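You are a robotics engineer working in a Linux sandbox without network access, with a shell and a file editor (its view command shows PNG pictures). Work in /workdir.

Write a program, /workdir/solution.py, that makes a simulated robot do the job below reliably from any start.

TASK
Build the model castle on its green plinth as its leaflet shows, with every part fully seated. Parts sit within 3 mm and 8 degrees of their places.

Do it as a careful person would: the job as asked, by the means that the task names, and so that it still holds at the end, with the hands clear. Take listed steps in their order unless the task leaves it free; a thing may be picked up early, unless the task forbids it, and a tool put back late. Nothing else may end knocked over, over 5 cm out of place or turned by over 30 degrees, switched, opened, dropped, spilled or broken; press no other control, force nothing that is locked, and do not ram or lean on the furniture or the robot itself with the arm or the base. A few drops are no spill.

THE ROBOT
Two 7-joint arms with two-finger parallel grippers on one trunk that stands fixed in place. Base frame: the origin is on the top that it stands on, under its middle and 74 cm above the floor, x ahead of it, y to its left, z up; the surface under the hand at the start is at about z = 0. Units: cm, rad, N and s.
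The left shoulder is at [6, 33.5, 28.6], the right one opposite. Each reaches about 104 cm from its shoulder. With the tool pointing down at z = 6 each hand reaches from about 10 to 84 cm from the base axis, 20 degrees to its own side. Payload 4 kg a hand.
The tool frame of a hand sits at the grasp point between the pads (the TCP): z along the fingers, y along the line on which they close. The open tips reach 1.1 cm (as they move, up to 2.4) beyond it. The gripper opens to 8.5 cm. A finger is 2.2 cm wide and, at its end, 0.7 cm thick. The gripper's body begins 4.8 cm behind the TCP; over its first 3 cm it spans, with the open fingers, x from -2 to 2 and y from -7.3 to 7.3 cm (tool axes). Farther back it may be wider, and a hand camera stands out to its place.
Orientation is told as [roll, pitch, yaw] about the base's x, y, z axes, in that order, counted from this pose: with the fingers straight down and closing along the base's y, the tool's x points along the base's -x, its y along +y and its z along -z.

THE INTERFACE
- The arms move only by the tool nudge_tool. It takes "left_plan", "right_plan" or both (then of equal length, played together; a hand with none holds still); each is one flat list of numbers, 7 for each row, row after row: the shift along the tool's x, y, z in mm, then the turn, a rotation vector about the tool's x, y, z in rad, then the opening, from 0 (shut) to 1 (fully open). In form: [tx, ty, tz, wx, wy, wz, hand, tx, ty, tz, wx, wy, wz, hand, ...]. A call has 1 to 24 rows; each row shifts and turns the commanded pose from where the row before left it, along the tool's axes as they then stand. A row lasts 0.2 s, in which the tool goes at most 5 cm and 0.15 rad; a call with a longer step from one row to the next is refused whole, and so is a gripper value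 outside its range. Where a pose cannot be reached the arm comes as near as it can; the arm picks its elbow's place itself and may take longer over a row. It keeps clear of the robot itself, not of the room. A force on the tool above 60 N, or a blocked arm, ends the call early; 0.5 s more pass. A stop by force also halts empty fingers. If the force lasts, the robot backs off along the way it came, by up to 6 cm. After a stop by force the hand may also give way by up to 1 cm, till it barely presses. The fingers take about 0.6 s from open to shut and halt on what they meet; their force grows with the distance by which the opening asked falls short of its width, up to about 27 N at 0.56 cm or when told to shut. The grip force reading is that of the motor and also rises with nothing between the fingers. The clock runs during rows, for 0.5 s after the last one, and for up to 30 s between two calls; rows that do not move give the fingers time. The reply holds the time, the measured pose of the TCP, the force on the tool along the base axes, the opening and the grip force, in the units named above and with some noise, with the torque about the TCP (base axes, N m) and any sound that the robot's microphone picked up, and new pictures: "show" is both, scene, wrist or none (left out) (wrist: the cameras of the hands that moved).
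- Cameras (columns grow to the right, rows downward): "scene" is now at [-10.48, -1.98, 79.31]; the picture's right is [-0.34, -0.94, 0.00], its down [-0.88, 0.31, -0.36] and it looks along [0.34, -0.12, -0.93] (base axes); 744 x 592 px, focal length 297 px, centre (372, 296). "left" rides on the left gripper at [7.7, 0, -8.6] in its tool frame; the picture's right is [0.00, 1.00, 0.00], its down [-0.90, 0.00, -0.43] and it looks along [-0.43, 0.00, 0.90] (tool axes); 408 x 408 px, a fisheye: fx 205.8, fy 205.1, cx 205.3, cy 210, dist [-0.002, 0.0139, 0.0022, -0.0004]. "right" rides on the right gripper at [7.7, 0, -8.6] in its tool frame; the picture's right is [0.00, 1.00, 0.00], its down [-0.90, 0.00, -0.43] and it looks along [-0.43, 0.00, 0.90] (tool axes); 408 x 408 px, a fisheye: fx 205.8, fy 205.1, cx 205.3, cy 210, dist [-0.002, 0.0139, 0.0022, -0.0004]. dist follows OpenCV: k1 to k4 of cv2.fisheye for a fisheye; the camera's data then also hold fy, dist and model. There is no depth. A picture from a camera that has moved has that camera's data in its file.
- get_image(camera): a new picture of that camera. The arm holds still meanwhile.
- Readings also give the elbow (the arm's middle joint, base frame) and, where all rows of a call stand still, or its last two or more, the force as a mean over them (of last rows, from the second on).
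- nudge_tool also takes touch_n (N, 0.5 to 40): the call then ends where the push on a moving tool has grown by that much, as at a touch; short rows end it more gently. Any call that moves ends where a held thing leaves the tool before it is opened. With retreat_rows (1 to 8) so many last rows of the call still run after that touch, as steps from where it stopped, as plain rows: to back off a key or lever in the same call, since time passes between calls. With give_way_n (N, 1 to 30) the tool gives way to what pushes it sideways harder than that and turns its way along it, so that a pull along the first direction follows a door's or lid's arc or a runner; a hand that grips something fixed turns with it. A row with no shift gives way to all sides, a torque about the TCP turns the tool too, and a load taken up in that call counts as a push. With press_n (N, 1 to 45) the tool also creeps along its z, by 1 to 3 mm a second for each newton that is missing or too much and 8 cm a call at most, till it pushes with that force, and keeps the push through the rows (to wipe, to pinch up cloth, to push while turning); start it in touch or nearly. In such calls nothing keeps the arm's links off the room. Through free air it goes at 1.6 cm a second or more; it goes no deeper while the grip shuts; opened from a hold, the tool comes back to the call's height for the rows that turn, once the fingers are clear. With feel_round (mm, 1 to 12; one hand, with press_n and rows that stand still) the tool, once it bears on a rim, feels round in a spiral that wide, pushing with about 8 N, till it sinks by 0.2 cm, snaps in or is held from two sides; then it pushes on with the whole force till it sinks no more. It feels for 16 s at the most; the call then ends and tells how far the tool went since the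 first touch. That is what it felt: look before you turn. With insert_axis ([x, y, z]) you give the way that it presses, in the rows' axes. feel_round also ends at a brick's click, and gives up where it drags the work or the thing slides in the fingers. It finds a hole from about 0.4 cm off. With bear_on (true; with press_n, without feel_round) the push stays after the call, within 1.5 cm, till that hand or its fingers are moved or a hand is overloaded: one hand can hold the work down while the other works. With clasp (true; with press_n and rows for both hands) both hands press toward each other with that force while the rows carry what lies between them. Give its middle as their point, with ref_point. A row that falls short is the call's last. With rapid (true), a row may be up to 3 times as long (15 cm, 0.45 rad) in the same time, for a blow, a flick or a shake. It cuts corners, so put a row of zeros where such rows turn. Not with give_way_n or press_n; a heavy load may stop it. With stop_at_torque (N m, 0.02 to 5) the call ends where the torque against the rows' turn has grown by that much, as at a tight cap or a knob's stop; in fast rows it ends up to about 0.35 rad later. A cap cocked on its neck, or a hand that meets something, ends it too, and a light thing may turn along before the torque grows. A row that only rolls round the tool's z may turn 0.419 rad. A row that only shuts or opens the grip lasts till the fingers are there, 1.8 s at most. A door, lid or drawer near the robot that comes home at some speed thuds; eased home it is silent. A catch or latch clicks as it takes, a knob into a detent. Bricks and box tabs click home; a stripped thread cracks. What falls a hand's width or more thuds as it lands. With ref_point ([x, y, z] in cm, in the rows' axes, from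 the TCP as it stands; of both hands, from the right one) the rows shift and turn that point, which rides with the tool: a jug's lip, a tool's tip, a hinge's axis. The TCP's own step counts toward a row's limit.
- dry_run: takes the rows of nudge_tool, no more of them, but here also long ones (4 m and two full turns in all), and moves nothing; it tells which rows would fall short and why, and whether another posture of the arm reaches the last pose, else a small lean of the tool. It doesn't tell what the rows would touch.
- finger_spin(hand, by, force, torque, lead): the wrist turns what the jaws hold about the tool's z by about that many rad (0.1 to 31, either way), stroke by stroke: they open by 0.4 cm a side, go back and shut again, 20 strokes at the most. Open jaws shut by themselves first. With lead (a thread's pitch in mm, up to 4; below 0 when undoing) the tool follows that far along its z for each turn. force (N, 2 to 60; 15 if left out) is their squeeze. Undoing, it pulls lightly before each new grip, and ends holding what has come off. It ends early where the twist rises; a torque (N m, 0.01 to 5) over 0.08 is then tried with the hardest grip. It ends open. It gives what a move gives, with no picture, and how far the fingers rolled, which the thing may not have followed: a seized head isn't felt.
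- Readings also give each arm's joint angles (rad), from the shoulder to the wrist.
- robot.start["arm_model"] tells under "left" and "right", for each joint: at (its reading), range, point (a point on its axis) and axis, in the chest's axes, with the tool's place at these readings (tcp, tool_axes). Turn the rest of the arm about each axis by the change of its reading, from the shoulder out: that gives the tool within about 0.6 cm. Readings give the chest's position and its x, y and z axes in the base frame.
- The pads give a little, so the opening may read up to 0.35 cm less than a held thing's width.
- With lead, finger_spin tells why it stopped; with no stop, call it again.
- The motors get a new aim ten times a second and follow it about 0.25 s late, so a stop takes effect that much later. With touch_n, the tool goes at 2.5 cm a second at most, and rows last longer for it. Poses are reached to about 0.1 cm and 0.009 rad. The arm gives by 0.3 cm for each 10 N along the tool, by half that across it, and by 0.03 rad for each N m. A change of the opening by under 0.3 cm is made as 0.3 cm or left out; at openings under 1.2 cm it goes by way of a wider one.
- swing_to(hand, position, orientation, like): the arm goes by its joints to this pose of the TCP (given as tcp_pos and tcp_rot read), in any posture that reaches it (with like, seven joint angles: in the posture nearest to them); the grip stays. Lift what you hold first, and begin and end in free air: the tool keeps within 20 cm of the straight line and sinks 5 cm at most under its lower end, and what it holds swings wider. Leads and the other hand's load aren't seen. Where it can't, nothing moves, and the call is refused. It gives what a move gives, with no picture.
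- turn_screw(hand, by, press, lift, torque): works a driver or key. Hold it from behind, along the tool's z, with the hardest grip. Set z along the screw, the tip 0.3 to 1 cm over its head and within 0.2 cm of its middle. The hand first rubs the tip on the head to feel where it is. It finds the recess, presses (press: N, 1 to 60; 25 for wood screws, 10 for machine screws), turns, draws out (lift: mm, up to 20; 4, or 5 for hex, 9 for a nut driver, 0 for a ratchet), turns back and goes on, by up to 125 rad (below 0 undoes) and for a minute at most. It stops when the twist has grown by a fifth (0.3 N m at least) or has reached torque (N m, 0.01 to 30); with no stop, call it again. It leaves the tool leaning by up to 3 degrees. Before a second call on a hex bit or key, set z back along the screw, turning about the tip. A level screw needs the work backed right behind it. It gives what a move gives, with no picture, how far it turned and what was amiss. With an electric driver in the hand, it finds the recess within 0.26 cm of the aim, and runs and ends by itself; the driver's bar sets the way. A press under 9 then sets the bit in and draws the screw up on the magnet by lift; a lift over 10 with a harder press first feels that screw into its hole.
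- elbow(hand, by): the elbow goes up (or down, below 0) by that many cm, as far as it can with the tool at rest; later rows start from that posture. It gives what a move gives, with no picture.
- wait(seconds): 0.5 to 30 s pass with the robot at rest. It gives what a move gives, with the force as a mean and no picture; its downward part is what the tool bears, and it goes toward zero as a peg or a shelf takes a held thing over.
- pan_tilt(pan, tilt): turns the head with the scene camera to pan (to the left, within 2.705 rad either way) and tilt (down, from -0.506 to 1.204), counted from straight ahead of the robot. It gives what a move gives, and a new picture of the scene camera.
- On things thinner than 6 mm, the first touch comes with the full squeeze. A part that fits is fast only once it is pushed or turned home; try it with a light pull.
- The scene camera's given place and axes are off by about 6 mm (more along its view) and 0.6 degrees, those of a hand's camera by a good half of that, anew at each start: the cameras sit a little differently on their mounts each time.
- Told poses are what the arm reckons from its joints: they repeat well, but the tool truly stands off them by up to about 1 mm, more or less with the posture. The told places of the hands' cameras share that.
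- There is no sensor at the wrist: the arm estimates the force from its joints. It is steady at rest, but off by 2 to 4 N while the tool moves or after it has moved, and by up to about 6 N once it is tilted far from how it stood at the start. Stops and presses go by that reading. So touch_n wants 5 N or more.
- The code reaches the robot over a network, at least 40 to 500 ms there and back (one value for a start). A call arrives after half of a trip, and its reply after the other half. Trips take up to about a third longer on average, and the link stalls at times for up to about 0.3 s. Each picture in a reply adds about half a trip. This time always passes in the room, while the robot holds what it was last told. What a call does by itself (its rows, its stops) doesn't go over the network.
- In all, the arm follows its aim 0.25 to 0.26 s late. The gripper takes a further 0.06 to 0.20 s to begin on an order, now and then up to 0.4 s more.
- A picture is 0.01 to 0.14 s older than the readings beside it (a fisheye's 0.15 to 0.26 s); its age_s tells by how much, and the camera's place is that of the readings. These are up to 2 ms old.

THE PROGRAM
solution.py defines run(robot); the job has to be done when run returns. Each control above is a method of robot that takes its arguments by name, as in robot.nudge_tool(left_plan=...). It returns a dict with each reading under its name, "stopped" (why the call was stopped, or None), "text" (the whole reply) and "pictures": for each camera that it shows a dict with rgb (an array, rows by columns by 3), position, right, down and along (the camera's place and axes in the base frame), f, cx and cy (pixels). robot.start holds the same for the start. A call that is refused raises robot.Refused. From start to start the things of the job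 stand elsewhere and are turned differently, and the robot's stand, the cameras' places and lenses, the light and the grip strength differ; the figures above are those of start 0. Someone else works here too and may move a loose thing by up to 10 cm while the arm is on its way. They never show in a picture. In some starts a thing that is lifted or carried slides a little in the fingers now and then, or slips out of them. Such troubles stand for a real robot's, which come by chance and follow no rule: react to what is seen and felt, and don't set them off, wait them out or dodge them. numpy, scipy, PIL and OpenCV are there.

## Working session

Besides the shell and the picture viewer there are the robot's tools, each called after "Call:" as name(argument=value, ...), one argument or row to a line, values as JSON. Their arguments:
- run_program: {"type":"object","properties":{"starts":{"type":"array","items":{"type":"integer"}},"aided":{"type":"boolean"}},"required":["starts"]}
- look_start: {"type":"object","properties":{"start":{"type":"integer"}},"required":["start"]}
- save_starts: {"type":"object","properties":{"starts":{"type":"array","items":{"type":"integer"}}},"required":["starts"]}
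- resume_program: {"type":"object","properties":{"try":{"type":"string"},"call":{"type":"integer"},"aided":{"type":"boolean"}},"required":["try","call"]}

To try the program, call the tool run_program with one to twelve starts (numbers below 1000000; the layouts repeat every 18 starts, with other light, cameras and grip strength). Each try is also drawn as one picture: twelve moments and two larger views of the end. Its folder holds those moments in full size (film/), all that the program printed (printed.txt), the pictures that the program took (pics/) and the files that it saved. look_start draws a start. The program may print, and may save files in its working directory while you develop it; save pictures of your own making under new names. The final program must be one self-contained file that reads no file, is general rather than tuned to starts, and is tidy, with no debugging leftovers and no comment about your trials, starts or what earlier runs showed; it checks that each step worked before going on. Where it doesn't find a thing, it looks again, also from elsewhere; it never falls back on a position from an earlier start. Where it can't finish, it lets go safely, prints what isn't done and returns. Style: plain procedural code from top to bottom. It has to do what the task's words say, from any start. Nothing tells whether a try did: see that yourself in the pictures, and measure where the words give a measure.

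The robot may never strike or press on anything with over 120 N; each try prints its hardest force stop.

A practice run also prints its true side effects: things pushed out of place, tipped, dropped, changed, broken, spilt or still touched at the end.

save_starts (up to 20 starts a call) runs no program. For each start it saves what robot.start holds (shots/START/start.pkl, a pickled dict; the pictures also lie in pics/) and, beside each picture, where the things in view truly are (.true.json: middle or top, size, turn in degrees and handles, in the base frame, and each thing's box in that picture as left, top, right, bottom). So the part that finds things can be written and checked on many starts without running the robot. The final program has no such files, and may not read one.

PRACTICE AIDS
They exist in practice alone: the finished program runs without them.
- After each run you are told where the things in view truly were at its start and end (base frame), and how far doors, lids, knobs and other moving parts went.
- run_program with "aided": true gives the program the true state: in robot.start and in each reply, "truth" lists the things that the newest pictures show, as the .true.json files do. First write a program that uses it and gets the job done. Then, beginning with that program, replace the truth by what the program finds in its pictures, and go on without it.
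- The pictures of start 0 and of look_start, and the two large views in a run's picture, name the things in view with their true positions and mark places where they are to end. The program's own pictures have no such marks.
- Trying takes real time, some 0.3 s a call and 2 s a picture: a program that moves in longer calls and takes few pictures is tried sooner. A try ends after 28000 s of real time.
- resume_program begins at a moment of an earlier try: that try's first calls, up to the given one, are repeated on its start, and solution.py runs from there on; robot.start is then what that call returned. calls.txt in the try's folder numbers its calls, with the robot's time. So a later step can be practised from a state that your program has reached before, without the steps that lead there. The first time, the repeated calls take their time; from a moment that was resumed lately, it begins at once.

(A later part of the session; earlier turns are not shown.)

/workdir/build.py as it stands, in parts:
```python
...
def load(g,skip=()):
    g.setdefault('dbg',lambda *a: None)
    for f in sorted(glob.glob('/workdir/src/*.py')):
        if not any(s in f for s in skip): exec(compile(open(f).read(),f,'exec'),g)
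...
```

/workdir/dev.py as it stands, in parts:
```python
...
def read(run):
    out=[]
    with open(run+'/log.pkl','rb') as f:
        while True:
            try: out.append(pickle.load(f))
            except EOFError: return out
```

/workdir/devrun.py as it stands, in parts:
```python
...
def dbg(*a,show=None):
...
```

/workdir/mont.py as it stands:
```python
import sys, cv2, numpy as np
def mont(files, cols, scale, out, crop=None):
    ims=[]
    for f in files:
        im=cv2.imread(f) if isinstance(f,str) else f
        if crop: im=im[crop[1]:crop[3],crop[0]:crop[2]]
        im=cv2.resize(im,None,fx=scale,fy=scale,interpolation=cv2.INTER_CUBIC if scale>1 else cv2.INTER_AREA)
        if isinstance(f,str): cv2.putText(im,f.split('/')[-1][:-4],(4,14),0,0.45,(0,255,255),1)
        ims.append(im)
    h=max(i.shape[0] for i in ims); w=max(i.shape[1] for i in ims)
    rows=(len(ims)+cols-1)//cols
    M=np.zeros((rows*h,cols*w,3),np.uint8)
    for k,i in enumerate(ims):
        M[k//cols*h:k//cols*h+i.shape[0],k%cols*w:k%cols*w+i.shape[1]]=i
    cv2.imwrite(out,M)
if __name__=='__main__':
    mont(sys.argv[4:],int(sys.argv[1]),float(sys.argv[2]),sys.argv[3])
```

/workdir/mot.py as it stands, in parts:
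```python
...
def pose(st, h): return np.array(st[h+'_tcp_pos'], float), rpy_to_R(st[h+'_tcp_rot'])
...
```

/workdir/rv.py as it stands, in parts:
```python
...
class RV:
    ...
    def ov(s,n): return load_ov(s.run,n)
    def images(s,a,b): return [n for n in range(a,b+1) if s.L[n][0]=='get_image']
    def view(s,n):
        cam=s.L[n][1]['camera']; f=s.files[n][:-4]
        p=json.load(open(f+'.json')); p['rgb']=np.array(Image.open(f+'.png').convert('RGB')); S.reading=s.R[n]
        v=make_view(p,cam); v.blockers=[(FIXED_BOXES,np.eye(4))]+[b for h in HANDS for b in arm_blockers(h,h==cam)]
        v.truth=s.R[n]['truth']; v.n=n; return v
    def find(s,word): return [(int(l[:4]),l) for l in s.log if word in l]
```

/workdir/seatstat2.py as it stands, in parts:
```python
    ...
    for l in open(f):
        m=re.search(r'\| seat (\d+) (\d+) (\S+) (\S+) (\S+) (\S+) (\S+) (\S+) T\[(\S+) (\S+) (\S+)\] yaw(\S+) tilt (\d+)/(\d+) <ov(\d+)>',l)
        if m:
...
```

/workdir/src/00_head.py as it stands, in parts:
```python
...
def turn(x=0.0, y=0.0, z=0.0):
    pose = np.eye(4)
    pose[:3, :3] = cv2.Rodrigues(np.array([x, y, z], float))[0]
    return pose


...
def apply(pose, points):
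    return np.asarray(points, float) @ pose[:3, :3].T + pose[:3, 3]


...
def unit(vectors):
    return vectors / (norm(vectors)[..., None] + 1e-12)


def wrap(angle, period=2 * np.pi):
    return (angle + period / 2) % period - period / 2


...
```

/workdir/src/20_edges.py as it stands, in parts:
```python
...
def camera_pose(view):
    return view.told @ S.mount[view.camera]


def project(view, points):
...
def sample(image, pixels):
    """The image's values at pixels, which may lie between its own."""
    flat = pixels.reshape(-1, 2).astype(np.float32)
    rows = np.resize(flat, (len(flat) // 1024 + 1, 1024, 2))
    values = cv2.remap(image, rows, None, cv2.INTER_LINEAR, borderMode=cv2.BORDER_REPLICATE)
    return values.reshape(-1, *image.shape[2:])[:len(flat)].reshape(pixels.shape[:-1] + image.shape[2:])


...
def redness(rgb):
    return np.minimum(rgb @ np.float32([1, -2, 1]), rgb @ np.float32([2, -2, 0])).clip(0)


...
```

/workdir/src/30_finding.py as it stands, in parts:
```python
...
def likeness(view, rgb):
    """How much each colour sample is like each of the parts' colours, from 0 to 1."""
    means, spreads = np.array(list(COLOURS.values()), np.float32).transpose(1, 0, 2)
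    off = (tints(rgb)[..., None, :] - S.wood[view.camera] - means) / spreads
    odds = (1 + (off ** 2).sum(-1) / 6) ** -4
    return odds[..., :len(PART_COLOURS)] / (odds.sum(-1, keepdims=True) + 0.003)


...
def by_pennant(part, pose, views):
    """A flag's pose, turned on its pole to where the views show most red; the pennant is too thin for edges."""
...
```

```bash
cd /workdir; sed -n 150,184p src/10_shapes.py; cat ov.py; for d in runs/02[1-8]_start*; do if [ -f $d/dbg.txt ]; then grep -h "seat 14 " $d/dbg.txt | tail -2 | sed "s|^|${d:5} |" | cut -c1-170; fi; done
```

```text
        [drum((0, 4.8), (1, 4.8), (4.2, 0.1)), drum((0, 3.16), (0.9, 3.16), cut=True)],
        colour="blue", turns=ROUND, rests=(UPRIGHT, turn(x=2.2)), pinches=((Y, 4.8),)),
    "battlement": make_shape(
        [block(4.6, 4.6, 0, 1.3), *merlons((-1.97, -0.66, 0.66, 1.97), 0.66, 0.66, 1.3, rows=(-1.97, 1.97)),
         *merlons((-1.97, 1.97), 0.66, 0.66, 1.3, rows=(-0.66, 0.66)), drum((1.3, 1.2), (2.7, 1.2)),
         drum((1.2, 0.6), (2.7, 0.6), cut=True), block(3.1, 3.1, 0, 0.8, cut=True)],
        colour="white", turns=4, rests=(UPRIGHT, ON_FACE, turn(x=2.75)), pinches=((Y, 4.6),)),
    "flag": make_shape(
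        [drum((0, 0.5), (5.3, 0.5)),
         column((0.2, 1.4, 0.1), (2.15, 0.05, 0.1), pose=shift(z=4.3) @ turn(y=np.pi / 2))],
        step=0.2, colour="red", turns=1, rests=(UPRIGHT, ON_FACE, inv(ON_FACE)), pinches=((Y, 0.5), (X, 0.5))),
}

# Parts that can't stand alone begin in holders.
HOLDERS = {"portcullis": make_shape([block(3.2, 1.6, 0, 1.3)]), "flag": make_shape([block(2.2, 2.2, 0, 1.5)])}

# The leaflet's steps in their order: the part, the earlier step that it goes on (None for the plinth),
# where its underside sits on that, and how far it slides into or over it.
STEPS = [
    ("short wall", None, shift(-8, 1.6, -0.6) @ turn(z=np.pi / 2), 0.6),
    ("short wall", None, shift(8, 1.6, -0.6) @ turn(z=np.pi / 2), 0.6),
    ("long wall", None, shift(0, 5.1, -0.6), 0.6),
    ("keep", None, shift(0, 1.2, -0.6), 0.6),
    ("gate", None, shift(0, -3.6, -0.6), 0.6),
    ("portcullis", 4, shift(), 6.0),
    ("gatehouse top", 4, shift(z=5.2), 2.1),
    ("tower foot", None, shift(-8, -3.6, 0), 0.8),
    ("tower foot", None, shift(8, -3.6, 0), 0.8),
    ("turret", 7, shift(z=3.6), 0.8),
    ("turret", 8, shift(z=3.6), 0.8),
    ("roof", 9, shift(z=3.6), 0.8),
    ("roof", 10, shift(z=3.6), 0.8),
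    ("battlement", 3, shift(z=7.4), 0.8),
    ("flag", 13, shift(z=1.2), 1.5),
]
from devrun import *
import sys,glob,pickle
from mont import mont
def load_ov(run,n):
    d=glob.glob('/workdir/runs/%s*'%run)[0]
    v,th,S.mount,S.plinth,S.wood,parts,truth,tools=pickle.load(open('%s/ov/%s.pkl'%(d,n),'rb'))
    S.table=S.plinth; v=Record(**v); v.smooth=cv2.GaussianBlur(np.float32(v.rgb),(0,0),.6); v.truth=truth; v.tools=tools; v.parts=parts
    return v,[(PLINTH if k=='plinth' else SHAPES[k],p) for k,p in th]
def draw(v,things,z=4,r=80,gain=1.0,c=None,dots=True):
    c=apply(things[0][1],things[0][0].middle) if c is None else c
    u=project(v,c); o=np.round(u-r).astype(int)
    im=cv2.warpAffine(np.ascontiguousarray(v.rgb[:,:,::-1]),np.array([[z,0,(-o[0]+.5)*z-.5],[0,z,(-o[1]+.5)*z-.5]],float),(2*r*z,2*r*z),flags=cv2.INTER_CUBIC)
    im=np.uint8(np.clip(255*(im/255*gain)**.8,0,255))
    for k,(sh,p) in enumerate(things if dots else []):
        e=seen_edges(v,sh,p)
        if len(e[0]):
          for q in project(v,apply(p,e[0])): cv2.circle(im,tuple(((q-o+.5)*z-.5).round().astype(int)),1,[(0,0,255),(0,255,255),(255,0,255)][k%3],-1)
    return im
if __name__=='__main__':
    run=sys.argv[1]; r=int(sys.argv[2]); ims=[]
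    for n in sys.argv[3:]:
        v,th=load_ov(run,n); ims.append(draw(v,th,z=max(1,round(250/r)),r=r)); cv2.putText(ims[-1],n,(4,16),0,.6,(0,255,255),2)
    mont(ims,min(3,len(ims)),1,'v/ov.png')
021_start43  576 1416 | seat 14 4 0.52 0.55 0.20 0.21 1.26 0.06 T[0.17 0.10 -0.04] yaw+3 tilt 0/3 <ov74>
021_start43  586 1429 | seat 14 4 0.51 0.58 0.15 0.26 1.20 0.06 T[0.10 0.12 -0.04] yaw+3 tilt 0/3 <ov75>
022_start36  184  555 | seat 14 1 0.44 0.50 0.24 0.24 1.13 0.02 T[0.05 0.10 -0.03] yaw-0 tilt 0/3 <ov28>
022_start36  195  576 | seat 14 4 0.43 0.50 0.19 0.30 1.17 0.03 T[0.05 0.11 -0.07] yaw+0 tilt 0/3 <ov29>
023_start37 2021 4630 | seat 14 4 0.44 0.50 0.13 0.23 1.24 0.04 T[-0.04 0.05 -0.08] yaw-1 tilt 0/4 <ov177>
023_start37 2032 4649 | seat 14 4 0.40 0.46 0.14 0.29 1.23 0.06 T[-0.04 0.07 -0.08] yaw-1 tilt 0/4 <ov178>
024_start49  584 1565 | seat 14 4 0.41 0.50 0.17 0.32 1.13 0.04 T[-0.14 0.16 -0.06] yaw+0 tilt 0/4 <ov68>
024_start49  593 1578 | seat 14 4 0.43 0.55 0.16 0.28 1.19 0.07 T[-0.04 0.09 -0.07] yaw-0 tilt 0/4 <ov69>
024_start50  829 2305 | seat 14 4 0.44 0.49 0.19 0.25 1.21 0.02 T[0.07 0.16 -0.09] yaw+2 tilt 0/1 <ov94>
024_start50  837 2316 | seat 14 4 0.46 0.52 0.19 0.26 1.19 0.01 T[0.09 0.17 -0.10] yaw+2 tilt 0/1 <ov95>
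024_start51  633 1822 | seat 14 4 0.41 0.55 0.22 0.41 1.14 0.05 T[-0.06 0.15 -0.04] yaw-1 tilt 0/4 <ov67>
024_start51  642 1834 | seat 14 4 0.41 0.55 0.19 0.39 1.13 0.01 T[-0.05 0.13 -0.04] yaw-1 tilt 0/4 <ov68>
024_start52  635 1611 | seat 14 4 0.46 0.55 0.20 0.22 1.18 0.02 T[-0.01 0.15 -0.08] yaw-1 tilt 0/1 <ov71>
024_start52  643 1624 | seat 14 4 0.43 0.52 0.17 0.20 1.12 0.03 T[-0.05 0.09 -0.09] yaw-1 tilt 0/1 <ov72>
024_start53  738 1871 | seat 14 4 0.42 0.48 0.19 0.28 1.21 0.09 T[0.10 0.15 -0.03] yaw+1 tilt 0/1 <ov98>
024_start53  750 1896 | seat 14 4 0.47 0.51 0.14 0.23 1.22 0.07 T[0.08 0.10 -0.04] yaw+1 tilt 0/1 <ov99>
025_start46  218  550 | seat 14 4 0.39 0.53 0.20 0.34 1.20 0.02 T[0.02 0.14 -0.12] yaw+1 tilt 0/4 <ov22>
025_start46  228  570 | seat 14 4 0.47 0.55 0.12 0.23 1.20 0.00 T[0.00 0.08 -0.12] yaw+1 tilt 0/4 <ov23>
027_start46  149  499 | seat 14 1 0.34 0.39 0.11 0.16 1.04 0.01 T[0.08 0.17 -0.03] yaw+3 tilt 0/4 <ov22>
027_start46  158  517 | seat 14 4 0.42 0.50 0.11 0.34 1.28 0.03 T[0.07 0.19 -0.07] yaw+3 tilt 0/4 <ov23>
028_start45  264  807 | seat 14 1 0.43 0.47 0.16 0.15 1.21 0.09 T[0.04 0.06 -0.07] yaw+6 tilt 0/2 <ov38>
028_start45  272  817 | seat 14 4 0.44 0.51 0.15 0.17 1.02 0.05 T[-0.02 0.00 -0.11] yaw+6 tilt 0/2 <ov39>
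028_start46  741 2344 | seat 14 1 0.30 0.32 0.11 0.16 1.04 0.02 T[0.12 0.11 -0.09] yaw+1 tilt 0/4 <ov45>
028_start46  751 2360 | seat 14 4 0.40 0.50 0.16 0.30 1.24 0.02 T[0.11 0.08 -0.12] yaw+1 tilt 0/4 <ov46>
```

```bash
cd /workdir; cat devrun.py; sed -n 1,110p src/50_looking.py
```

```text
"""dev harness: from devrun import run"""
import sys,os,time,pickle,traceback; sys.path.insert(0,'/workdir')
os.environ.setdefault('OMP_NUM_THREADS','1'); os.environ.setdefault('OPENBLAS_NUM_THREADS','1')
import build as _build, dev
import numpy as np
OPT=dict(cached=True,steps=None,overlay=True)
_f=None; _t0=time.time(); _n=[0]
def _fmt(a):
    if isinstance(a,(float,np.floating)): return '%.2f'%a
    if isinstance(a,np.ndarray) and a.ndim==1: return '['+' '.join(('%.2f' if abs(a).max()>0.06 else '%.3f')%x for x in a)+']'
    if isinstance(a,(list,tuple)): return '('+' '.join(_fmt(x) for x in a)+')'
    return str(a)
def dbg(*a,show=None):
    global _f
    if _f is None: _f=open('dbg.txt','w')
    tag=''
    if show is not None and OPT['overlay']:
        os.makedirs('ov',exist_ok=True); _n[0]+=1; v,things=show; tag=' <ov%d>'%_n[0]
        pickle.dump(({k:x for k,x in vars(v).items() if k!='smooth'},[(next((n for n,q in SHAPES.items() if q is sh),'plinth'),p) for sh,p in things],dict(S.mount),S.plinth,dict(S.wood),
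            [(p.name,p.pose) for p in S.parts],S.robot.truth,{h:(tool(h),opening(h)) for h in HANDS}),open('ov/%d.pkl'%_n[0],'wb'))
    _f.write('%4d %4.0f | '%(S.robot.n,time.time()-_t0)+' '.join(_fmt(x) for x in a)[:400]+tag+'\n'); _f.flush()
_build.load(globals())
exec(open('/workdir/devinit.py').read())
def truth_of(part,pose):
    c=apply(pose,part.shape.middle)
    T=[t for t in S.robot.truth if TRUE.get(t['name'])==part.name]
    return min(T,key=lambda t:norm(t['centre']-c)) if T else None
def truth_error(part,pose=None,step=None):
    pose=seat_of(step) if step is not None else part.pose if pose is None else pose
    t=truth_of(part,pose)
    if t is None: return 'T?'
    e=apply(pose,part.shape.middle)-t['centre']
    yaw=np.degrees(np.arctan2(pose[1,0],pose[0,0])); tilt=np.degrees(np.arccos(np.clip(pose[2,2],-1,1)))
    return 'T%s yaw%+.0f tilt %.0f/%s'%('['+' '.join('%.2f'%x for x in e)+']',wrap(yaw-t['yaw'],360/min(part.shape.turns,4)) if part.shape.turns<5 else 0,tilt,t['tilt'])
_real_run,_survey,_find_parts=run,survey,find_parts
def _load(s):
    V,st=pickle.load(open('/workdir/cache/survey%d.pkl'%(s%18),'rb'))
    for k in ('plinth','mount','wood','leaflet'): setattr(S,k,st[k])
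    for v in V: v.smooth=cv2.GaussianBlur(np.float32(v.rgb),(0,0),.6)
    S.table=S.plinth; S.leaflet=find_leaflet(V)
    return V
def survey():
    s=START
    if OPT['cached'] and 36<=s<54 and os.path.exists('/workdir/cache/survey%d.pkl'%(s%18)):
        V=_load(s); park('left'); park('right'); return V
    V=_survey()
    if 36<=s<54:
        W=[Record(**{k:x for k,x in vars(v).items() if k!='smooth'}) for v in V]
        pickle.dump((W,{k:getattr(S,k) for k in ('plinth','mount','wood','leaflet')}),open('/workdir/cache/survey%d.pkl'%(s%18),'wb'))
    return V
def run(robot):
    global START
    START=int(os.getcwd().split('start')[-1])
    try: _real_run(dev.Log(robot))
    except Exception:
        dbg('CRASH',traceback.format_exc()[-380:]); print(traceback.format_exc()[-250:]); dump_state('crash.pkl')
    print('built',len(S.built),'calls',S.robot.n,'real',round(time.time()-_t0))
def dump_state(name):
    def strip(p): return {k:x for k,x in vars(p).items() if k not in('shape','views')}
    idx=lambda q: next((i for i,p in enumerate(S.parts) if p is q),None)
    st={k:x for k,x in vars(S).items() if k not in('robot','parts','holders','held','built','reading')}
    pickle.dump((st,{k:x for k,x in S.reading.items() if k!='pictures'},[strip(p) for p in S.parts],[(next(n for n,q in HOLDERS.items() if q is h.shape),h.pose) for h in S.holders],
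        {h:idx(p) for h,p in S.held.items()},{k:idx(p) for k,p in S.built.items()}),open(name,'wb'))
def load_state(name):
    st,S.reading,parts,holders,held,built=pickle.load(open(name,'rb')); vars(S).update(st)
    S.parts=[Record(**{'misses':0,'by_its_edge':False,**p},shape=SHAPES[p['name']],views=[]) for p in parts]; S.holders=[Record(shape=HOLDERS[n],pose=p) for n,p in holders]
    S.held={h:None if i is None else S.parts[i] for h,i in held.items()}; S.built={k:S.parts[i] for k,i in built.items()}
def _trouble_init(self,*a):
    Exception.__init__(self,*a)
    if isinstance(getattr(S,'robot',None),dev.Log): dbg('TROUBLE',*a); TROUBLES.append(a[0]); dump_state('state%d.pkl'%S.robot.n)
Trouble.__init__=_trouble_init
def prepare():
    c='/workdir/cache/grips.pkl'; import hashlib,inspect as I
    key=hashlib.md5((open('/workdir/src/10_shapes.py').read()+open('/workdir/src/60_planning.py').read().split('def symmetries')[0]+open('/workdir/src/40_arm.py').read().split('def tip_reach')[1].split('def box_points')[0]).encode()).hexdigest()
    try: k,G=pickle.load(open(c,'rb')); assert k==key
    except Exception:
        G={n:_grips(sh) for n,sh in SHAPES.items()}; pickle.dump((key,G),open(c+str(os.getpid()),'wb')); os.replace(c+str(os.getpid()),c)
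    for n,sh in SHAPES.items(): sh.grips=G[n]
_grips=grips
def grips(shape):
    if not hasattr(shape,'grips'): prepare()
    return shape.grips
# ---- scenarios (scen.json): a subset of steps, then trials with an injected slide or drop
import json
PEND=[None]
_build_all,_steps_left,_close_on,_travel=build,steps_left,close_on,travel
SUBSET=[None]
def steps_left(): return [s for s in _steps_left() if SUBSET[0] is None or s in SUBSET[0]]
def close_on(hand,part,grip,to_ground=False):
    t=PEND[0]
    if not(t and 'slide' in t and STEPS[t['step']][0]==part.name): return _close_on(hand,part,grip,to_ground)
    PEND[0]=None; x,z,a=t['slide']; sl=shift(x=x,z=z)@turn(y=a)
    _close_on(hand,part,Record(**{**vars(grip),'pose':grip.pose@inv(sl)}))
    part.in_hand=part.as_taken=inv(sl)@part.as_taken; part.grip=grip; dbg('INJECT slide',x,z,a)
def travel(hand,goal,then=(),margin=1.5):
    t=PEND[0]; part=S.held[hand]
    if not(t and 'drop' in t and part and STEPS[t['step']][0]==part.name): return _travel(hand,goal,then,margin)
    PEND[0]=None
    if 'via' in t: _travel(hand,shift(*on_table(*t['via'],0)[:2]-S.command[hand][:2,3],max(0,goal[2,3]-S.command[hand][2,3]))@S.command[hand])
    path=find_route(hand,goal,then,margin,tidy=False); k=max(1,int(len(path)*t['drop']))
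    if k>1: play(hand,path[:k-1])
    dbg('INJECT drop',tool(hand)[:3,3]-S.plinth[:3,3])
    w=opening(hand); S.held[hand]=None; play(hand,path[k-1:k+1],w+.6); S.held[hand]=part
    set_fingers(hand,0); order('wait',seconds=1)
FORCE=[0]; _take=take
def take(part,pick):
    if FORCE[0] and (PEND[0] is None or 'drop' not in PEND[0]):
        FORCE[0]-=1; dbg('INJECT drag',truth_of(part,part.pose)['centre']); return drag(part,steps_left()[0])
    return _take(part,pick)
def verdict(step):
    if step not in S.built: return 'NOT BUILT'
    S.robot.get_image(camera='scene'); return truth_error(S.built[step],None,step)
def build():
    sc=json.load(open('/workdir/scen.json')).get(str(START)) if os.path.exists('/workdir/scen.json') else None
    if not sc: return _build_all()
    bad=set(); global work_on
    def limited(step,real=work_on):
        if len(TROUBLES)>=4 and len(set(TROUBLES[-4:]))==1: raise GiveUp
        real(step)
    work_on=limited
    for t in sc['trials']:
        if STEPS[t['step']][1] in bad: bad.add(t['step']); continue
        if t['step'] in S.built: unbuild(t['step'])
        SUBSET[0]=[s for s in sc['steps'] if s<=t['step'] and s not in bad]; n=S.robot.n; PEND[0]=t; FORCE[0]=t.get('drag',0); TROUBLES.clear()
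        try: _build_all()
        except GiveUp: pass
        dbg('TRIAL',t,S.robot.n-n,verdict(t['step']))
        if t['step'] not in S.built:
            bad.add(t['step']); clear_away()
class GiveUp(Exception): pass
TROUBLES=[]
_check_castle=check_castle
def check_castle(hand,steps):
    if SUBSET[0] is not None and sys._getframe(1).f_code.co_name=='work_on' and SUBSET[0][-1]!=14 and not S.disturbed: return
    _check_castle(hand,steps)


# ---------------------------------------------------------------- looking

CLEAR_VIEW = 0.23  # from the tool's z to the middle of what a hand's camera sees beside the fingers
FIXED_BOXES = np.array([[(2, 10), (29, 37), (0, 33)], [(2, 10), (-37, -29), (0, 33)],
                        [(-12, 8.5), (-2.6, 2.6), (5, 10.5)], [(-4, 4), (-4, 4), (0, 5)]])


def arm_blockers(hand, own_camera):
    """An arm as boxes that block a camera's view."""
    boxes = hand_boxes(opening(hand))
    points = arm_pose(hand, joints_of(hand))[1]
    ends = [points[1], points[3], points[5], apply(tool(hand), [0, 0, -19])]
    links = [(np.array([[(-4.5, 4.5), (-4.5, 4.5), (-4, norm(b - a) + 4)]]), shift(*a) @ turn(*swing(UP, unit(b - a))))
             for a, b in zip(ends, ends[1:])]
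    return [(boxes[:-2], tool(hand)), links[0]] if own_camera else [(boxes, tool(hand)), *links]


def photograph(camera):
    """A new view, which knows what of the robot stood in its way."""
    view = make_view(S.robot.get_image(camera=camera)["pictures"][camera], camera)
    view.blockers = [(FIXED_BOXES, np.eye(4))] + [b for hand in HANDS for b in arm_blockers(hand, hand == camera)]
    return view


def overview(pans):
    """Views of the head camera."""
    views = []
    for pan in pans:
        order("pan_tilt", pan=pan, tilt=1.2)
        views.append(photograph("scene"))
    return views


def look_from(hand, eye, target, rolls=np.arange(12) * np.pi / 6):
    """Takes a hand's camera to eye, turned to target; gives its view, or None if it can't get there."""
    raise_elbow(hand)
    aim = turn(*swing(-UP, unit(target - eye)))
    goals = [aim @ pointing_down((0, 0, 0), roll) @ turn(y=CLEAR_VIEW) for roll in rolls]
    goals = [shift(*eye - apply(goal, S.camera_place[hand])) @ goal for goal in goals]
    points, boxes = obstacles(hand), hand_boxes(opening(hand))
    tree = cKDTree(points)
    for goal in sorted(goals, key=lambda goal: norm(rotvec(inv(S.command[hand]) @ goal))):
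        if min(box_gap(boxes, goal, points), ground_gap(boxes, goal)) > 2.9 and reach(hand, goal, tree):
            start, path = S.command[hand], find_route(hand, goal)
            if path and play(hand, path):
                view = photograph(hand)
                view.way_back = [start, *path][-2::-1]
                return view
    return None


def find_plinth(views):
    """The plinth's rough pose: where its outline best fits the green in the views; None if nowhere."""
    spots = np.stack(np.meshgrid(np.arange(0, 70, 0.4), np.arange(-55, 55, 0.4), PLINTH_TOP, indexing="ij"), -1)
    flat = spots.reshape(-1, 3)
    seen = np.array([unblocked(view, flat) for view in views])
    green = np.array([tints(sample(view.smooth, project(view, flat)))[:, 1] > 0.25 for view in views])
    votes = (((green - 0.5) * seen).sum(0) / (seen.sum(0) + 0.1)).reshape(spots.shape[:2])
    around = np.stack(np.meshgrid(*[np.arange(-42, 43) * 0.4] * 2, 0, indexing="ij"), -1)[:, :, 0]
    best = Record(score=0.3, pose=None)
    for yaw in np.arange(-0.6, 0.61, 0.03) - np.pi / 2:
        beyond = (abs(apply(turn(z=-yaw), around)[..., :2]) - PLINTH.bounds[:2, 1]).max(-1)
        pattern = np.where(beyond < 0, 1.0, np.where(beyond < 2, -1.0, 0.0))
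        scores = cv2.filter2D(votes, -1, pattern).ravel() * 2 / abs(pattern).sum()
        if scores.max() > best.score:
            best = Record(score=scores.max(), pose=shift(*flat[scores.argmax()]) @ turn(z=yaw))
    return best.pose


def find_leaflet(views):
    """The leaflet's pose; it leans on its stand somewhere behind the board."""
    spread, from_head = (2, 2, 0.003, 0.0003, 0.0003, 0.05), [view for view in views if view.camera == "scene"]
    leaning = S.plinth @ shift(z=LEAFLET_FOOT - PLINTH_TOP) @ turn(x=-LEAFLET_LEAN)
    starts = [shift(*S.plinth[:3, :2] @ (u, v)) @ leaning for u in np.arange(-9, 10, 3) for v in (20, 23, 26)]
    rough = max((fit_pose(LEAFLET, start, from_head, spread, (10, 10, 6, 4)) for start in starts), key=lambda fit: fit.support)
    fits = [fit_pose(LEAFLET, shift(x) @ rough.pose, views, spread, (8, 5, 4, 3, 2)) for x in (-1.5, -0.7, 0, 0.7)]
    return max(fits, key=lambda fit: fit.support).pose


def on_table(u, v, z):
    """A point given to the right of the table's middle, behind it and over it."""
    return apply(S.table, (u, v, z - PLINTH_TOP))


def view_plinth(hand):
    """Views of the plinth from three sides."""
    views = [look_from(hand, on_table(7 * np.sin(roll), -6 * np.cos(roll), 23), S.plinth[:3, 3], (roll,))
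             for roll in SIDE[hand] * np.array([0.3, 1.7, 3.1])]
    return [view for view in views if view]


def view_table(offset=0.0, height=26.0):
    """Views from a grid over the table, each from the hand that can get there."""
    across, back = np.arange(-49, 50, 14) + offset, np.arange(-24, 25, 12) + offset / 2
    spots = [on_table(u, v, 0) for k, u in enumerate(across) for v in back[::1 if k % 2 else -1]]
    views = []
    for hand, reach_over, slant in (("left", 0, 0), ("right", 30, 0), ("right", 0, 1), ("left", 30, 0), ("left", 0, 1)):
        park(OTHER[hand])
        for spot in [p for p in spots if SIDE[hand] * p[1] > -reach_over]:
            away = spot - (6, SIDE[hand] * 33, 0)
            if slant and norm(away) > 25:
                continue
            eye = spot + UP * height + slant * 14 * unit(away + (8, 0, 0))
            view = look_from(hand, eye, spot)
            if view:
                views.append(view)
                spots = [p for p in spots if p is not spot]
    return views
```

```bash
cd /workdir; grep -h "hold flag\|measured\|before grip\|seat 14\|aside\|inspected flag\|offered" runs/028_start45/dbg.txt | cut -c1-190 | tail -24; echo; awk '/STEP 14/{f=1} f' runs/024_start53/dbg.txt | cut -c1-190
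```

```text
 156  586 | measured 0.27 0.38 0.39 T[0.01 0.13 0.04] yaw+5 tilt 0/0 T[0.01 0.24 0.22] yaw+5 tilt 1/0 <ov22>
 156  586 | aside True 0
 159  590 | hold flag [-0.12 0.06 0.00] T[0.13 0.09 0.21] yaw+5 tilt 0/2 <ov23>
 174  623 | seat 14 4 0.42 0.54 0.10 0.25 1.30 0.12 T[0.08 0.16 -0.10] yaw+6 tilt 0/4 <ov24>
 181  636 | inspected flag 3 0.89 0.54 [-0.06 -0.06 0.11] T[-0.02 0.03 0.07] yaw-0 tilt 3/4
 184  641 | before grip 0.39 1.14 [0.09 -0.04 -0.00] T[0.07 -0.01 0.07] yaw-1 tilt 3/4 <ov25>
 190  650 | hold flag [0.04 0.06 0.00] T[-0.01 -0.02 0.06] yaw-1 tilt 0/0 <ov26>
 193  665 | measured 0.35 0.35 0.39 T[-0.07 0.04 0.08] yaw-1 tilt 0/0 T[-0.07 0.15 0.13] yaw-1 tilt 5/0 <ov27>
 193  665 | aside True 0
 196  669 | hold flag [0.000 0.060 -0.000] T[-0.02 0.01 0.06] yaw-1 tilt 0/0 <ov28>
 211  701 | seat 14 4 0.47 0.55 0.13 0.21 1.25 0.04 T[-0.04 -0.01 -0.10] yaw-2 tilt 0/3 <ov29>
 223  719 | seat 14 4 0.41 0.48 0.15 0.23 1.17 0.08 T[-0.02 0.04 -0.12] yaw-2 tilt 0/3 <ov30>
 233  738 | inspected flag 3 0.89 0.53 [-0.034 -0.030 0.057] T[-0.05 0.01 -0.06] yaw+1 tilt 3/3
 237  743 | before grip 0.47 1.24 [0.08 -0.01 -0.00] T[0.02 0.00 -0.06] yaw+1 tilt 3/3 <ov31>
 243  753 | hold flag [0.72 0.02 0.00] T[0.04 0.43 0.37] yaw+6 tilt 0/8 <ov32>
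 246  767 | measured 0.92 0.39 0.10 T[0.01 -0.29 0.43] yaw+6 tilt 1/8 T[0.01 0.17 0.10] yaw+6 tilt 10/8 <ov33>
 246  767 | aside True 0
 248  769 | hold flag [-0.12 0.02 0.00] T[0.05 0.07 0.04] yaw+6 tilt 0/2 <ov34>
 251  784 | measured 0.13 0.35 0.34 T[0.01 0.22 0.05] yaw+6 tilt 0/2 T[0.01 0.29 0.16] yaw+6 tilt 0/2 <ov35>
 251  784 | aside True 0
 254  788 | hold flag [-0.18 0.06 0.00] T[0.10 -0.01 0.10] yaw+6 tilt 0/2 <ov36>
 259  796 | hold flag [-0.24 0.06 0.00] T[0.13 -0.02 -0.06] yaw+6 tilt 0/2 <ov37>
 264  807 | seat 14 1 0.43 0.47 0.16 0.15 1.21 0.09 T[0.04 0.06 -0.07] yaw+6 tilt 0/2 <ov38>
 272  817 | seat 14 4 0.44 0.51 0.15 0.17 1.02 0.05 T[-0.02 0.00 -0.11] yaw+6 tilt 0/2 <ov39>

 632 1631 | STEP 14 flag
 639 1642 | recheck flag 0.68 0.84 0.42 [-0.16 -0.03 -0.02] T[-0.00 0.02 -0.02] yaw-1 tilt 2/2
 639 1649 | inspected flag 3 0.77 0.35 [-0.14 -0.03 -0.02] T[-0.14 -0.00 -0.04] yaw+1 tilt 3/2
 639 1649 | pick right place 0.50 0.28 0.60 0.00 0.06
 643 1658 | before grip 0.41 1.31 [0.11 0.05 -0.00] T[-0.03 0.04 -0.04] yaw+2 tilt 3/2 <ov76>
 646 1663 | closed 0.07 False 0.49 0.50 (1.90 1.40 -1.60)
 647 1666 | action place
 647 1666 | elbow right [-0.29 0.59 -0.78 1.98 0.50 0.83 0.81]
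 650 1671 | hold flag [0.18 0.12 -0.00] T[-0.10 0.33 1.85] yaw-2 tilt 0/5 <ov77>
 650 1671 | plinth 0.51 [-0.027 -0.025 0.001] -0.23
 650 1671 | base 0.33 [0.016 -0.012 0.003]
 653 1685 | measured 1.98 0.52 0.42 T[-0.22 0.15 1.93] yaw-2 tilt 0/5 T[-0.21 -0.02 0.00] yaw-2 tilt 2/5 <ov78>
 653 1685 | SLID 1.98
 653 1685 | TROUBLE the flag has slid in the right hand
 653 1686 | action place
 655 1687 | hold flag [0.02 0.14 0.00] T[-0.10 0.01 -0.03] yaw-2 tilt 0/6 <ov79>
 655 1687 | plinth 0.49 [0.02 -0.11 -0.00] 1.21
 655 1687 | base 0.32 [0.016 0.017 0.002]
 658 1703 | measured 0.20 0.50 0.49 T[-0.14 -0.06 -0.06] yaw-2 tilt 0/6 T[-0.14 -0.07 0.14] yaw-2 tilt 0/6 <ov80>
 658 1703 | SLID 0.20
 661 1707 | hold flag [-0.08 0.14 -0.00] T[-0.02 -0.13 0.14] yaw-2 tilt 0/6 <ov81>
 661 1707 | plinth 0.57 [0.018 0.042 -0.002] 0.39
 661 1707 | base 0.34 [0.044 0.026 0.002]
 663 1712 | touch 0 [0.03 -0.06 1.56] (-0.60 -0.30 -0.40) True T[-0.01 -0.09 -1.43] yaw-3 tilt 0/5
 664 1715 | pressed 1.56 (-1.10 0.40 12.00) T[-0.11 -0.19 -1.43] yaw-3 tilt 0/4
 666 1718 | hold flag [0.12 0.10 0.00] T[-0.04 0.11 0.07] yaw-3 tilt 0/4 <ov82>
 666 1718 | plinth 0.57 [-0.006 -0.029 -0.001] 0.19
 666 1718 | base 0.33 [0.006 0.039 0.001]
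 668 1724 | touch 1 [-0.18 0.05 1.49] (-0.50 1.80 1.30) True T[-0.05 -0.11 -1.43] yaw-4 tilt 0/4
 669 1728 | pressed 1.48 (-1.10 1.50 11.00) T[-0.05 -0.11 -1.43] yaw-3 tilt 0/4
 671 1731 | hold flag [0.14 0.00 0.00] T[-0.02 0.13 0.17] yaw-4 tilt 0/4 <ov83>
 671 1731 | plinth 0.58 [0.06 0.07 -0.00] 0.90
 671 1731 | base 0.33 [0.007 0.034 0.001]
 673 1740 | touch 2 [0.03 0.04 0.13] (-0.60 -0.70 -0.20) True T[-0.09 0.16 -0.03] yaw-4 tilt 0/4
 676 1743 | seat 14 1 0.31 0.41 0.29 0.49 1.32 0.08 T[-0.09 0.16 -0.03] yaw-4 tilt 0/4 <ov84>
 678 1745 | elbow right [0.15 0.79 -0.54 1.49 -0.31 1.16 1.08]
 685 1756 | plinth 0.46 [-0.019 -0.052 -0.002] -1.50
 685 1756 | seat 14 4 0.46 0.53 0.11 0.27 1.23 0.04 T[-0.11 0.11 -0.04] yaw-4 tilt 0/4 <ov85>
 685 1756 | elbow right [-0.18 0.48 -0.92 2.20 -0.52 0.29 2.55]
 688 1759 | elbow right [0.01 0.64 -0.51 1.89 -0.64 0.79 2.73]
 695 1768 | plinth 0.50 [-0.02 0.07 0.01] 1.35
 695 1769 | seat 14 4 0.39 0.55 0.22 0.39 1.13 0.15 T[-0.13 0.18 -0.03] yaw-4 tilt 0/4 <ov86>
 695 1769 | UNSEATED 14
 695 1769 | seat 13 4 0.44 0.44 0.06 0.08 0.79 0 T[-0.03 -0.01 -0.03] yaw-0 tilt 0/0 <ov87>
 695 1770 | seat 12 4 0.49 0.52 0.21 0.21 0.90 0 T[0.09 -0.14 0.03] yaw+0 tilt 0/0 <ov88>
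 695 1770 | seat 11 4 0.48 0.49 0.06 0.11 0.94 0 T[0.05 -0.11 0.01] yaw+0 tilt 0/0 <ov89>
 695 1771 | seat 6 4 0.46 0.47 0.12 0.14 0.77 0 T[-0.05 -0.13 -0.02] yaw-0 tilt 0/0 <ov90>
 695 1773 | seat 2 4 0.44 0.45 0.14 0.23 0.44 0 T[-0.00 -0.03 0.02] yaw-0 tilt 0/0 <ov91>
 695 1773 | seat 1 4 0.40 0.42 0.13 0.16 0.50 0 T[0.07 -0.02 0.03] yaw-0 tilt 0/0 <ov92>
 695 1774 | seat 0 4 0.45 0.45 0.02 0.05 0.46 0 T[0.02 -0.12 0.01] yaw-0 tilt 0/0 <ov93>
 696 1780 | swing right [1.20 0.17 0.76 1.86 -0.13 1.16 0.16] [0.55 0.15 0.00 1.85 0.00 1.14 0.00]
 703 1796 | elbow left [0.76 0.64 -0.82 1.92 0.99 1.48 1.53]
 706 1801 | recheck flag 0.77 0.89 0.52 [0.044 -0.003 -0.015] T[-0.03 0.02 0.11] yaw+4 tilt 3/4
 706 1802 | inspected flag 3 0.89 0.52 [0.044 -0.003 -0.015] T[0.02 0.01 0.09] yaw+0 tilt 4/4
 706 1802 | pick left place 0.50 0.23 0.60 0.00 0.06
 710 1809 | before grip 0.42 1.30 [-0.09 0.02 -0.00] T[-0.08 0.04 0.09] yaw-1 tilt 4/4 <ov94>
 713 1814 | closed 0.07 False 0.49 0.50 (1.80 -0.20 1.10)
 714 1818 | action place
 714 1818 | elbow left [1.52 0.31 0.99 2.00 -0.24 1.00 -2.09]
 717 1821 | hold flag [0.08 0.00 -0.00] T[-0.00 0.11 0.11] yaw+0 tilt 0/0 <ov95>
 717 1821 | plinth 0.60 [-0.10 0.03 0.00] -1.39
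 717 1821 | base 0.33 [0.041 0.036 0.001]
 720 1832 | measured 0.15 0.25 0.26 T[-0.00 0.04 0.07] yaw+0 tilt 0/0 T[-0.00 0.13 0.09] yaw+0 tilt 1/0 <ov96>
 723 1837 | hold flag [-0.020 0.020 0.000] T[0.02 0.03 0.05] yaw+1 tilt 0/1 <ov97>
 723 1837 | plinth 0.67 [0.08 0.01 -0.00] 0.82
 723 1837 | base 0.37 [0.011 0.011 0.002]
 725 1844 | touch 0 [0.04 0.02 0.17] (0.10 0.20 2.60) True T[0.06 0.09 -0.03] yaw+1 tilt 0/0
 726 1848 | pressed 0.16 (-1.40 1.40 12.70) T[0.06 0.09 -0.03] yaw+1 tilt 0/0
 730 1855 | elbow left [0.88 0.88 0.60 1.19 -0.42 1.82 -1.80]
 738 1871 | plinth 0.54 [0.043 0.052 -0.003] 1.20
 738 1871 | seat 14 4 0.42 0.48 0.19 0.28 1.21 0.09 T[0.10 0.15 -0.03] yaw+1 tilt 0/1 <ov98>
 738 1871 | elbow left [0.92 1.02 -0.34 1.01 0.43 1.92 2.93]
 746 1886 | elbow left [1.19 0.47 1.52 2.20 -0.87 1.35 -1.79]
 750 1896 | plinth 0.54 [-0.018 -0.043 -0.006] -0.52
 750 1896 | seat 14 4 0.47 0.51 0.14 0.23 1.22 0.07 T[0.08 0.10 -0.04] yaw+1 tilt 0/1 <ov99>
 750 1896 | seat 12 4 0.51 0.53 0.12 0.15 0.88 0 T[0.10 -0.09 0.03] yaw+0 tilt 0/0 <ov100>
 750 1897 | seat 11 4 0.49 0.51 0.02 0.34 0.95 0 T[0.06 -0.07 0.00] yaw+0 tilt 0/0 <ov101>
 750 1898 | seat 6 4 0.48 0.48 0.05 0.07 0.62 0 T[-0.04 -0.08 -0.03] yaw-0 tilt 0/0 <ov102>
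 750 1899 | seat 2 4 0.44 0.45 0.10 0.14 0.48 0 T[0.01 0.01 0.01] yaw-0 tilt 0/0 <ov103>
 750 1900 | seat 1 4 0.41 0.42 0.09 0.12 0.51 0 T[-0.02 0.02 0.02] yaw-0 tilt 0/0 <ov104>
 750 1900 | seat 0 4 0.42 0.42 0.06 0.09 0.48 0 T[-0.07 -0.08 -0.00] yaw-0 tilt 0/0 <ov105>
```

```bash
cd /workdir; python3 ov.py 028_start45 50 31 32 33 34 35 39 2>&1 | tail -3; sed -n 148,160p src/10_shapes.py >/dev/null; grep -n "def likeness" -A14 src/*.py; grep -n "def redness" -A6 src/*.py; grep -n "def tints" -A6 src/*.py
```

```text
src/30_finding.py:39:def likeness(view, rgb):
src/30_finding.py-40-    """How much each colour sample is like each of the parts' colours, from 0 to 1."""
src/30_finding.py-41-    means, spreads = np.array(list(COLOURS.values()), np.float32).transpose(1, 0, 2)
src/30_finding.py-42-    off = (tints(rgb)[..., None, :] - S.wood[view.camera] - means) / spreads
src/30_finding.py-43-    odds = (1 + (off ** 2).sum(-1) / 6) ** -4
src/30_finding.py-44-    return odds[..., :len(PART_COLOURS)] / (odds.sum(-1, keepdims=True) + 0.003)
src/30_finding.py-45-
src/30_finding.py-46-
src/30_finding.py-47-def top_view(view, corner, size):
src/30_finding.py-48-    """A view drawn on the table's plane: where it has edges (as doubled directions) and part colours."""
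src/30_finding.py-49-    xs, ys = (corner[k] + CELL * np.arange(size[k]) for k in (0, 1))
src/30_finding.py-50-    spots = np.stack(np.meshgrid(xs, ys, 0.0), -1)[:, :, 0]
src/30_finding.py-51-    image = sample(view.smooth, project(view, spots))
src/30_finding.py-52-    dx, dy = (cv2.Sobel(image, -1, *d, scale=1 / 8) / (norm(image)[..., None] + 90) for d in ((1, 0), (0, 1)))
src/30_finding.py-53-    edges = np.stack([(dy * dy - dx * dx).sum(-1), -2 * (dx * dy).sum(-1)], -1)
src/20_edges.py:98:def redness(rgb):
src/20_edges.py-99-    return np.minimum(rgb @ np.float32([1, -2, 1]), rgb @ np.float32([2, -2, 0])).clip(0)
src/20_edges.py-100-
src/20_edges.py-101-
src/20_edges.py-102-def match_edges(view, pose, edges, reach, red=False):
src/20_edges.py-103-    """Looks across each edge for the picture's nearest strong edge, up to reach pixels away.
src/20_edges.py-104-
src/30_finding.py:24:def tints(rgb):
src/30_finding.py-25-    red, green, blue = np.moveaxis(np.log(np.asarray(rgb, np.float32) + 6), -1, 0)
src/30_finding.py-26-    return np.stack([red - blue, green - (red + blue) / 2, (red + green + blue) / 3], -1)
src/30_finding.py-27-
src/30_finding.py-28-
src/30_finding.py-29-def measure_wood(views):
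src/30_finding.py-30-    """Takes the board's colour in each camera as the reference for all colours."""
```

View /workdir/v/ov.png

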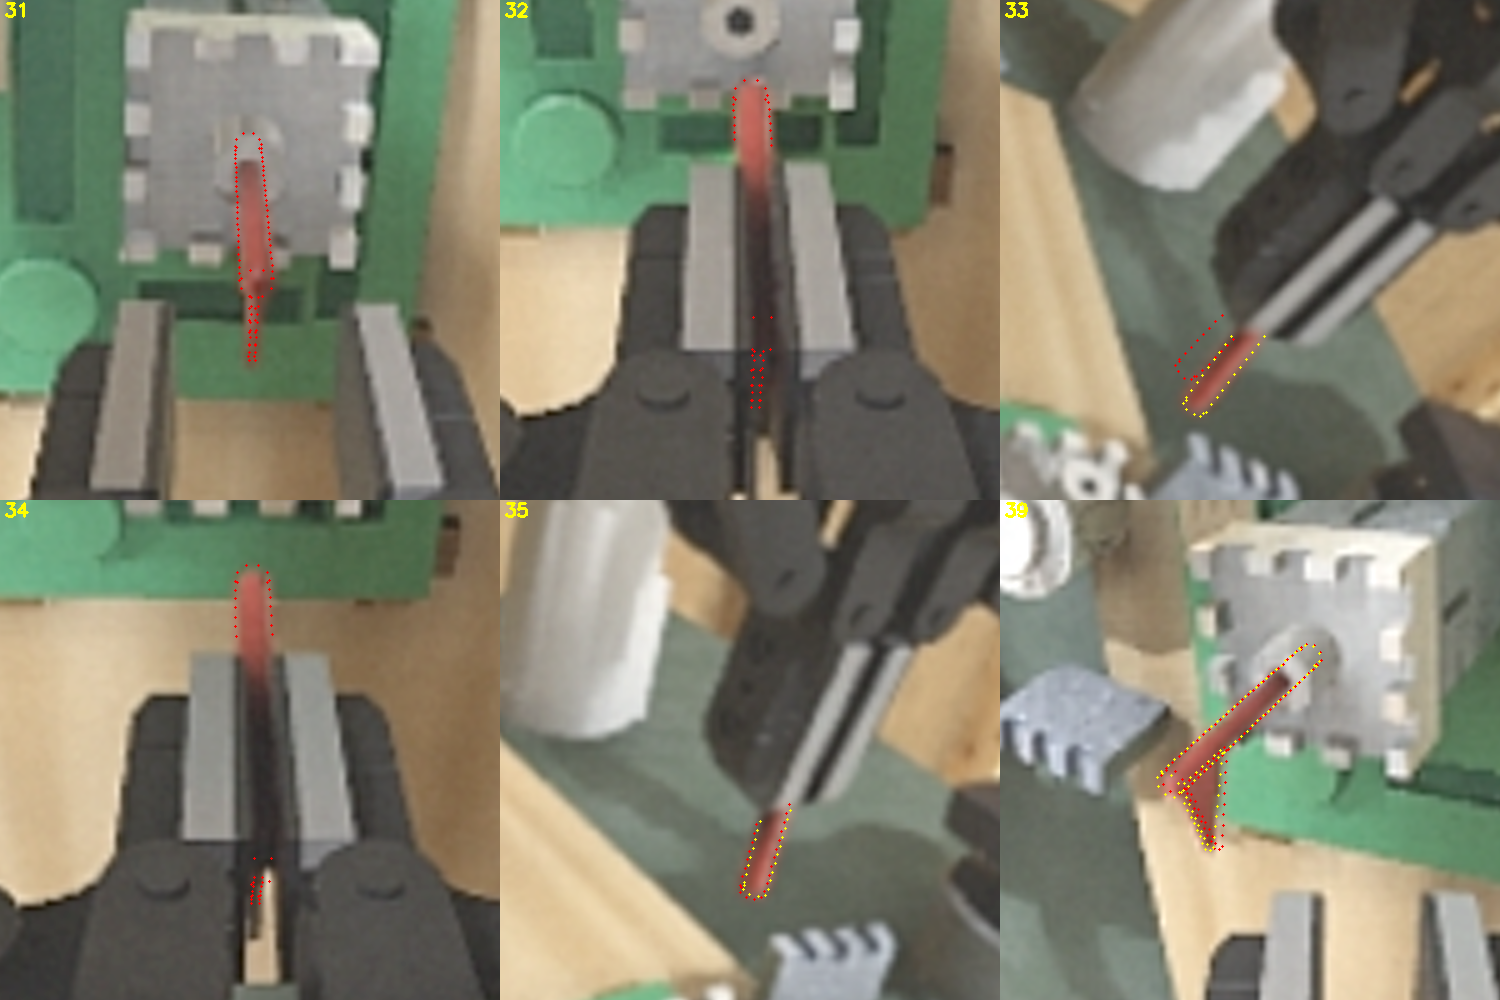

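```bash
cd /workdir; cat > t21.py <<'EOF'
from rv import *
import re,pickle
out=[]
for d in sorted(glob.glob('runs/02[1-8]_start*')):
    run=d[5:]
    try:
        txt=open(d+'/dbg.txt').read()
        if 'seat 14' not in txt: continue
        R=RV(run)
    except Exception as e: print(run,'skip',str(e)[:40]); continue
    for n,l in R.find('seat 14 ')+R.find('before grip'):
        m=re.search(r'<ov(\d+)>',l); v,th=R.ov(m.group(1))
        if th[0][0] is not SHAPES['flag'] or th[0][1][2,2]<.95: continue
        k=int(l.split('| ')[1].split()[2]) if 'seat' in l else 1
        ns=R.images(max(0,n-40),n)[-k:]
        V=[R.view(i) for i in ns]
        t=[t for t in V[-1].truth if 'flag' in t['name']]
        if not t: continue
        for w in V: del w.smooth
        out.append((run,n,'seat' if 'seat' in l else 'grip',[vars(w) for w in V],th[-1][1],th[0][1],dict(S.mount),dict(S.wood),t[0]))
pickle.dump(out,open('cache/flagviews.pkl','wb')); print(len(out),Counter((o[2],len(o[3])) for o in out)); print(out[0][-1])
EOF
timeout 550 python3 t21.py 2>&1 | tail
```

```text
026_start101 skip [Errno 2] No such file or directory: 'ru
026_start103 skip [Errno 2] No such file or directory: 'ru
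67 Counter({('seat', 4): 32, ('grip', 1): 22, ('seat', 1): 13})
{'name': 'red flag', 'centre': [26.5, 10.4, 12.9], 'size': [2.4, 0.5, 5.3], 'yaw': -93.0, 'tilt': 3, 'foot_top_z': [10.2, 15.6]}
```

```bash
cd /workdir; cat > t22.py <<'EOF'
from rv import *
import pickle
D=pickle.load(open('cache/flagviews.pkl','rb'))
part=Record(name='flag',shape=SHAPES['flag'])
ANG=np.arange(-0.4,0.41,0.01)
def ridge(pose,views):
    """line fit along the pennant's middle line, each view with own sideways offset"""
    tot=0
    for view in views:
        red=redness(view.smooth)
        xs=np.arange(0.5,2.0,0.1); offs=np.arange(-0.25,0.26,0.02)
        A,O,X=np.meshgrid(ANG,offs,xs,indexing='ij')
        def at(side): return sample(red,project(view,apply(pose,np.stack([X*np.cos(A),X*np.sin(A)+O+side,4.3+0*X],-1))))
        sc=(at(0)-(at(.2)+at(-.2))/2).mean(-1)
        tot=tot+sc.max(1)
    return pose@turn(z=ANG[ndimage.gaussian_filter1d(tot,2).argmax()])
def anchored(pose,views):
    sk=part.shape.skin
    pen=sk[sk[:,0]>0.9]*(1,0,1); pole=np.array([(0,0,z) for z in np.arange(2,5.3,.2)])
    tot=0
    for view in views:
        red=likeness(view,view.smooth)[...,PART_COLOURS.index('red')]
        offs=np.array(list(product(np.arange(-4,4.1,.5),repeat=2)))
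        a=np.array([sample(red,project(view,apply(pose@turn(z=t),pen))[None]+offs[:,None]).mean(1) for t in ANG])
        b=sample(red,project(view,apply(pose,pole))[None]+offs[:,None]).mean(1)
        tot=tot+(a+b).max(1)
    return pose@turn(z=ANG[ndimage.gaussian_filter1d(tot,2).argmax()])
res={}
for run,n,kind,V,free,seat,S.mount,S.wood,t in D:
    V=[Record(**v) for v in V]
    for v in V: v.smooth=cv2.GaussianBlur(np.float32(v.rgb),(0,0),.6)
    e=lambda p: wrap(np.degrees(np.arctan2(p[1,0],p[0,0]))-t['yaw'],360)
    edge=[np.degrees(np.arcsin(abs(unit(camera_pose(v)[:3,3]-apply(free,(1,0,4.3)))@free[:3,1]))) for v in V]
    best=V[int(np.argmin(edge))]
    r=[e(by_pennant(part,free,V)),e(ridge(free,[best])),e(anchored(free,V))]
    res.setdefault((kind,len(V)),[]).append(r+[min(edge)])
np.set_printoptions(precision=1,suppress=True,linewidth=200)
for k,r in res.items():
    r=np.array(r); print(k,'rms',np.sqrt((r[:,:3]**2).mean(0))); print(r.T.round().astype(int))
EOF
timeout 550 python3 t22.py 2>&1 | tail -20
```

```text
('seat', 1) rms [1.5 3.8 4.9]
[[-1 -1  2  0  0  3  1  0  2 -3  1  0  0]
 [-2  1  2  5  0  0 -2 -3  3 -2  1  0 11]
 [-5 -3  5  4 -5  5 -4 -4  6 -7  7 -3  3]
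 [ 1  3  1  3  1  1  0  0  0  1  5  2  0]]
('seat', 4) rms [2.5 8.5 2.6]
[[ -1  -1   2   1   2   3   3   4   3   1   2   0   4   0   1  -2   4   6   5   1   1   2   1   5   2  -1   0   2   3  -1  -2   0]
 [ -1   4   8   6   6   0  21  -3   5   8   1   1   0  -4  10 -25   1   4   2   5   1 -18   2   4   6  -1   0   6  12  -5  -9 -11]
 [ -4   2   3   1   1   0   4   5   0  -1   2   1  -2   1   1   0   5   4  -2   2  -3  -6  -1   4   0  -3   1  -1   1  -2  -1   2]
 [  1  22  23   7   4  11   4   2   6  23   1   3   0   4  26  13   1   1   4   6   1   3  17   1  19   1   0  19  28   3   2   3]]
('grip', 1) rms [1.  3.2 5.3]
[[  0   0   1  -1   0   1   0   1  -2   0   2   1   1   0   0   1   3  -1   1   0   0   0]
 [  3   0   1   2   0   0   1   0   2   2   1   1   4   7   0  -2 -11  -2   1   2   2  -1]
 [ -5   4   6  -6  -7  -5  -8  -3   5  -5   6  -5   3   4   6   7  10  -3   0  -3   4   1]
 [  0   0   1   2   1   2   0   0   1   2   1   1   1   0   1   2   2   2   2   0   1   0]]
```

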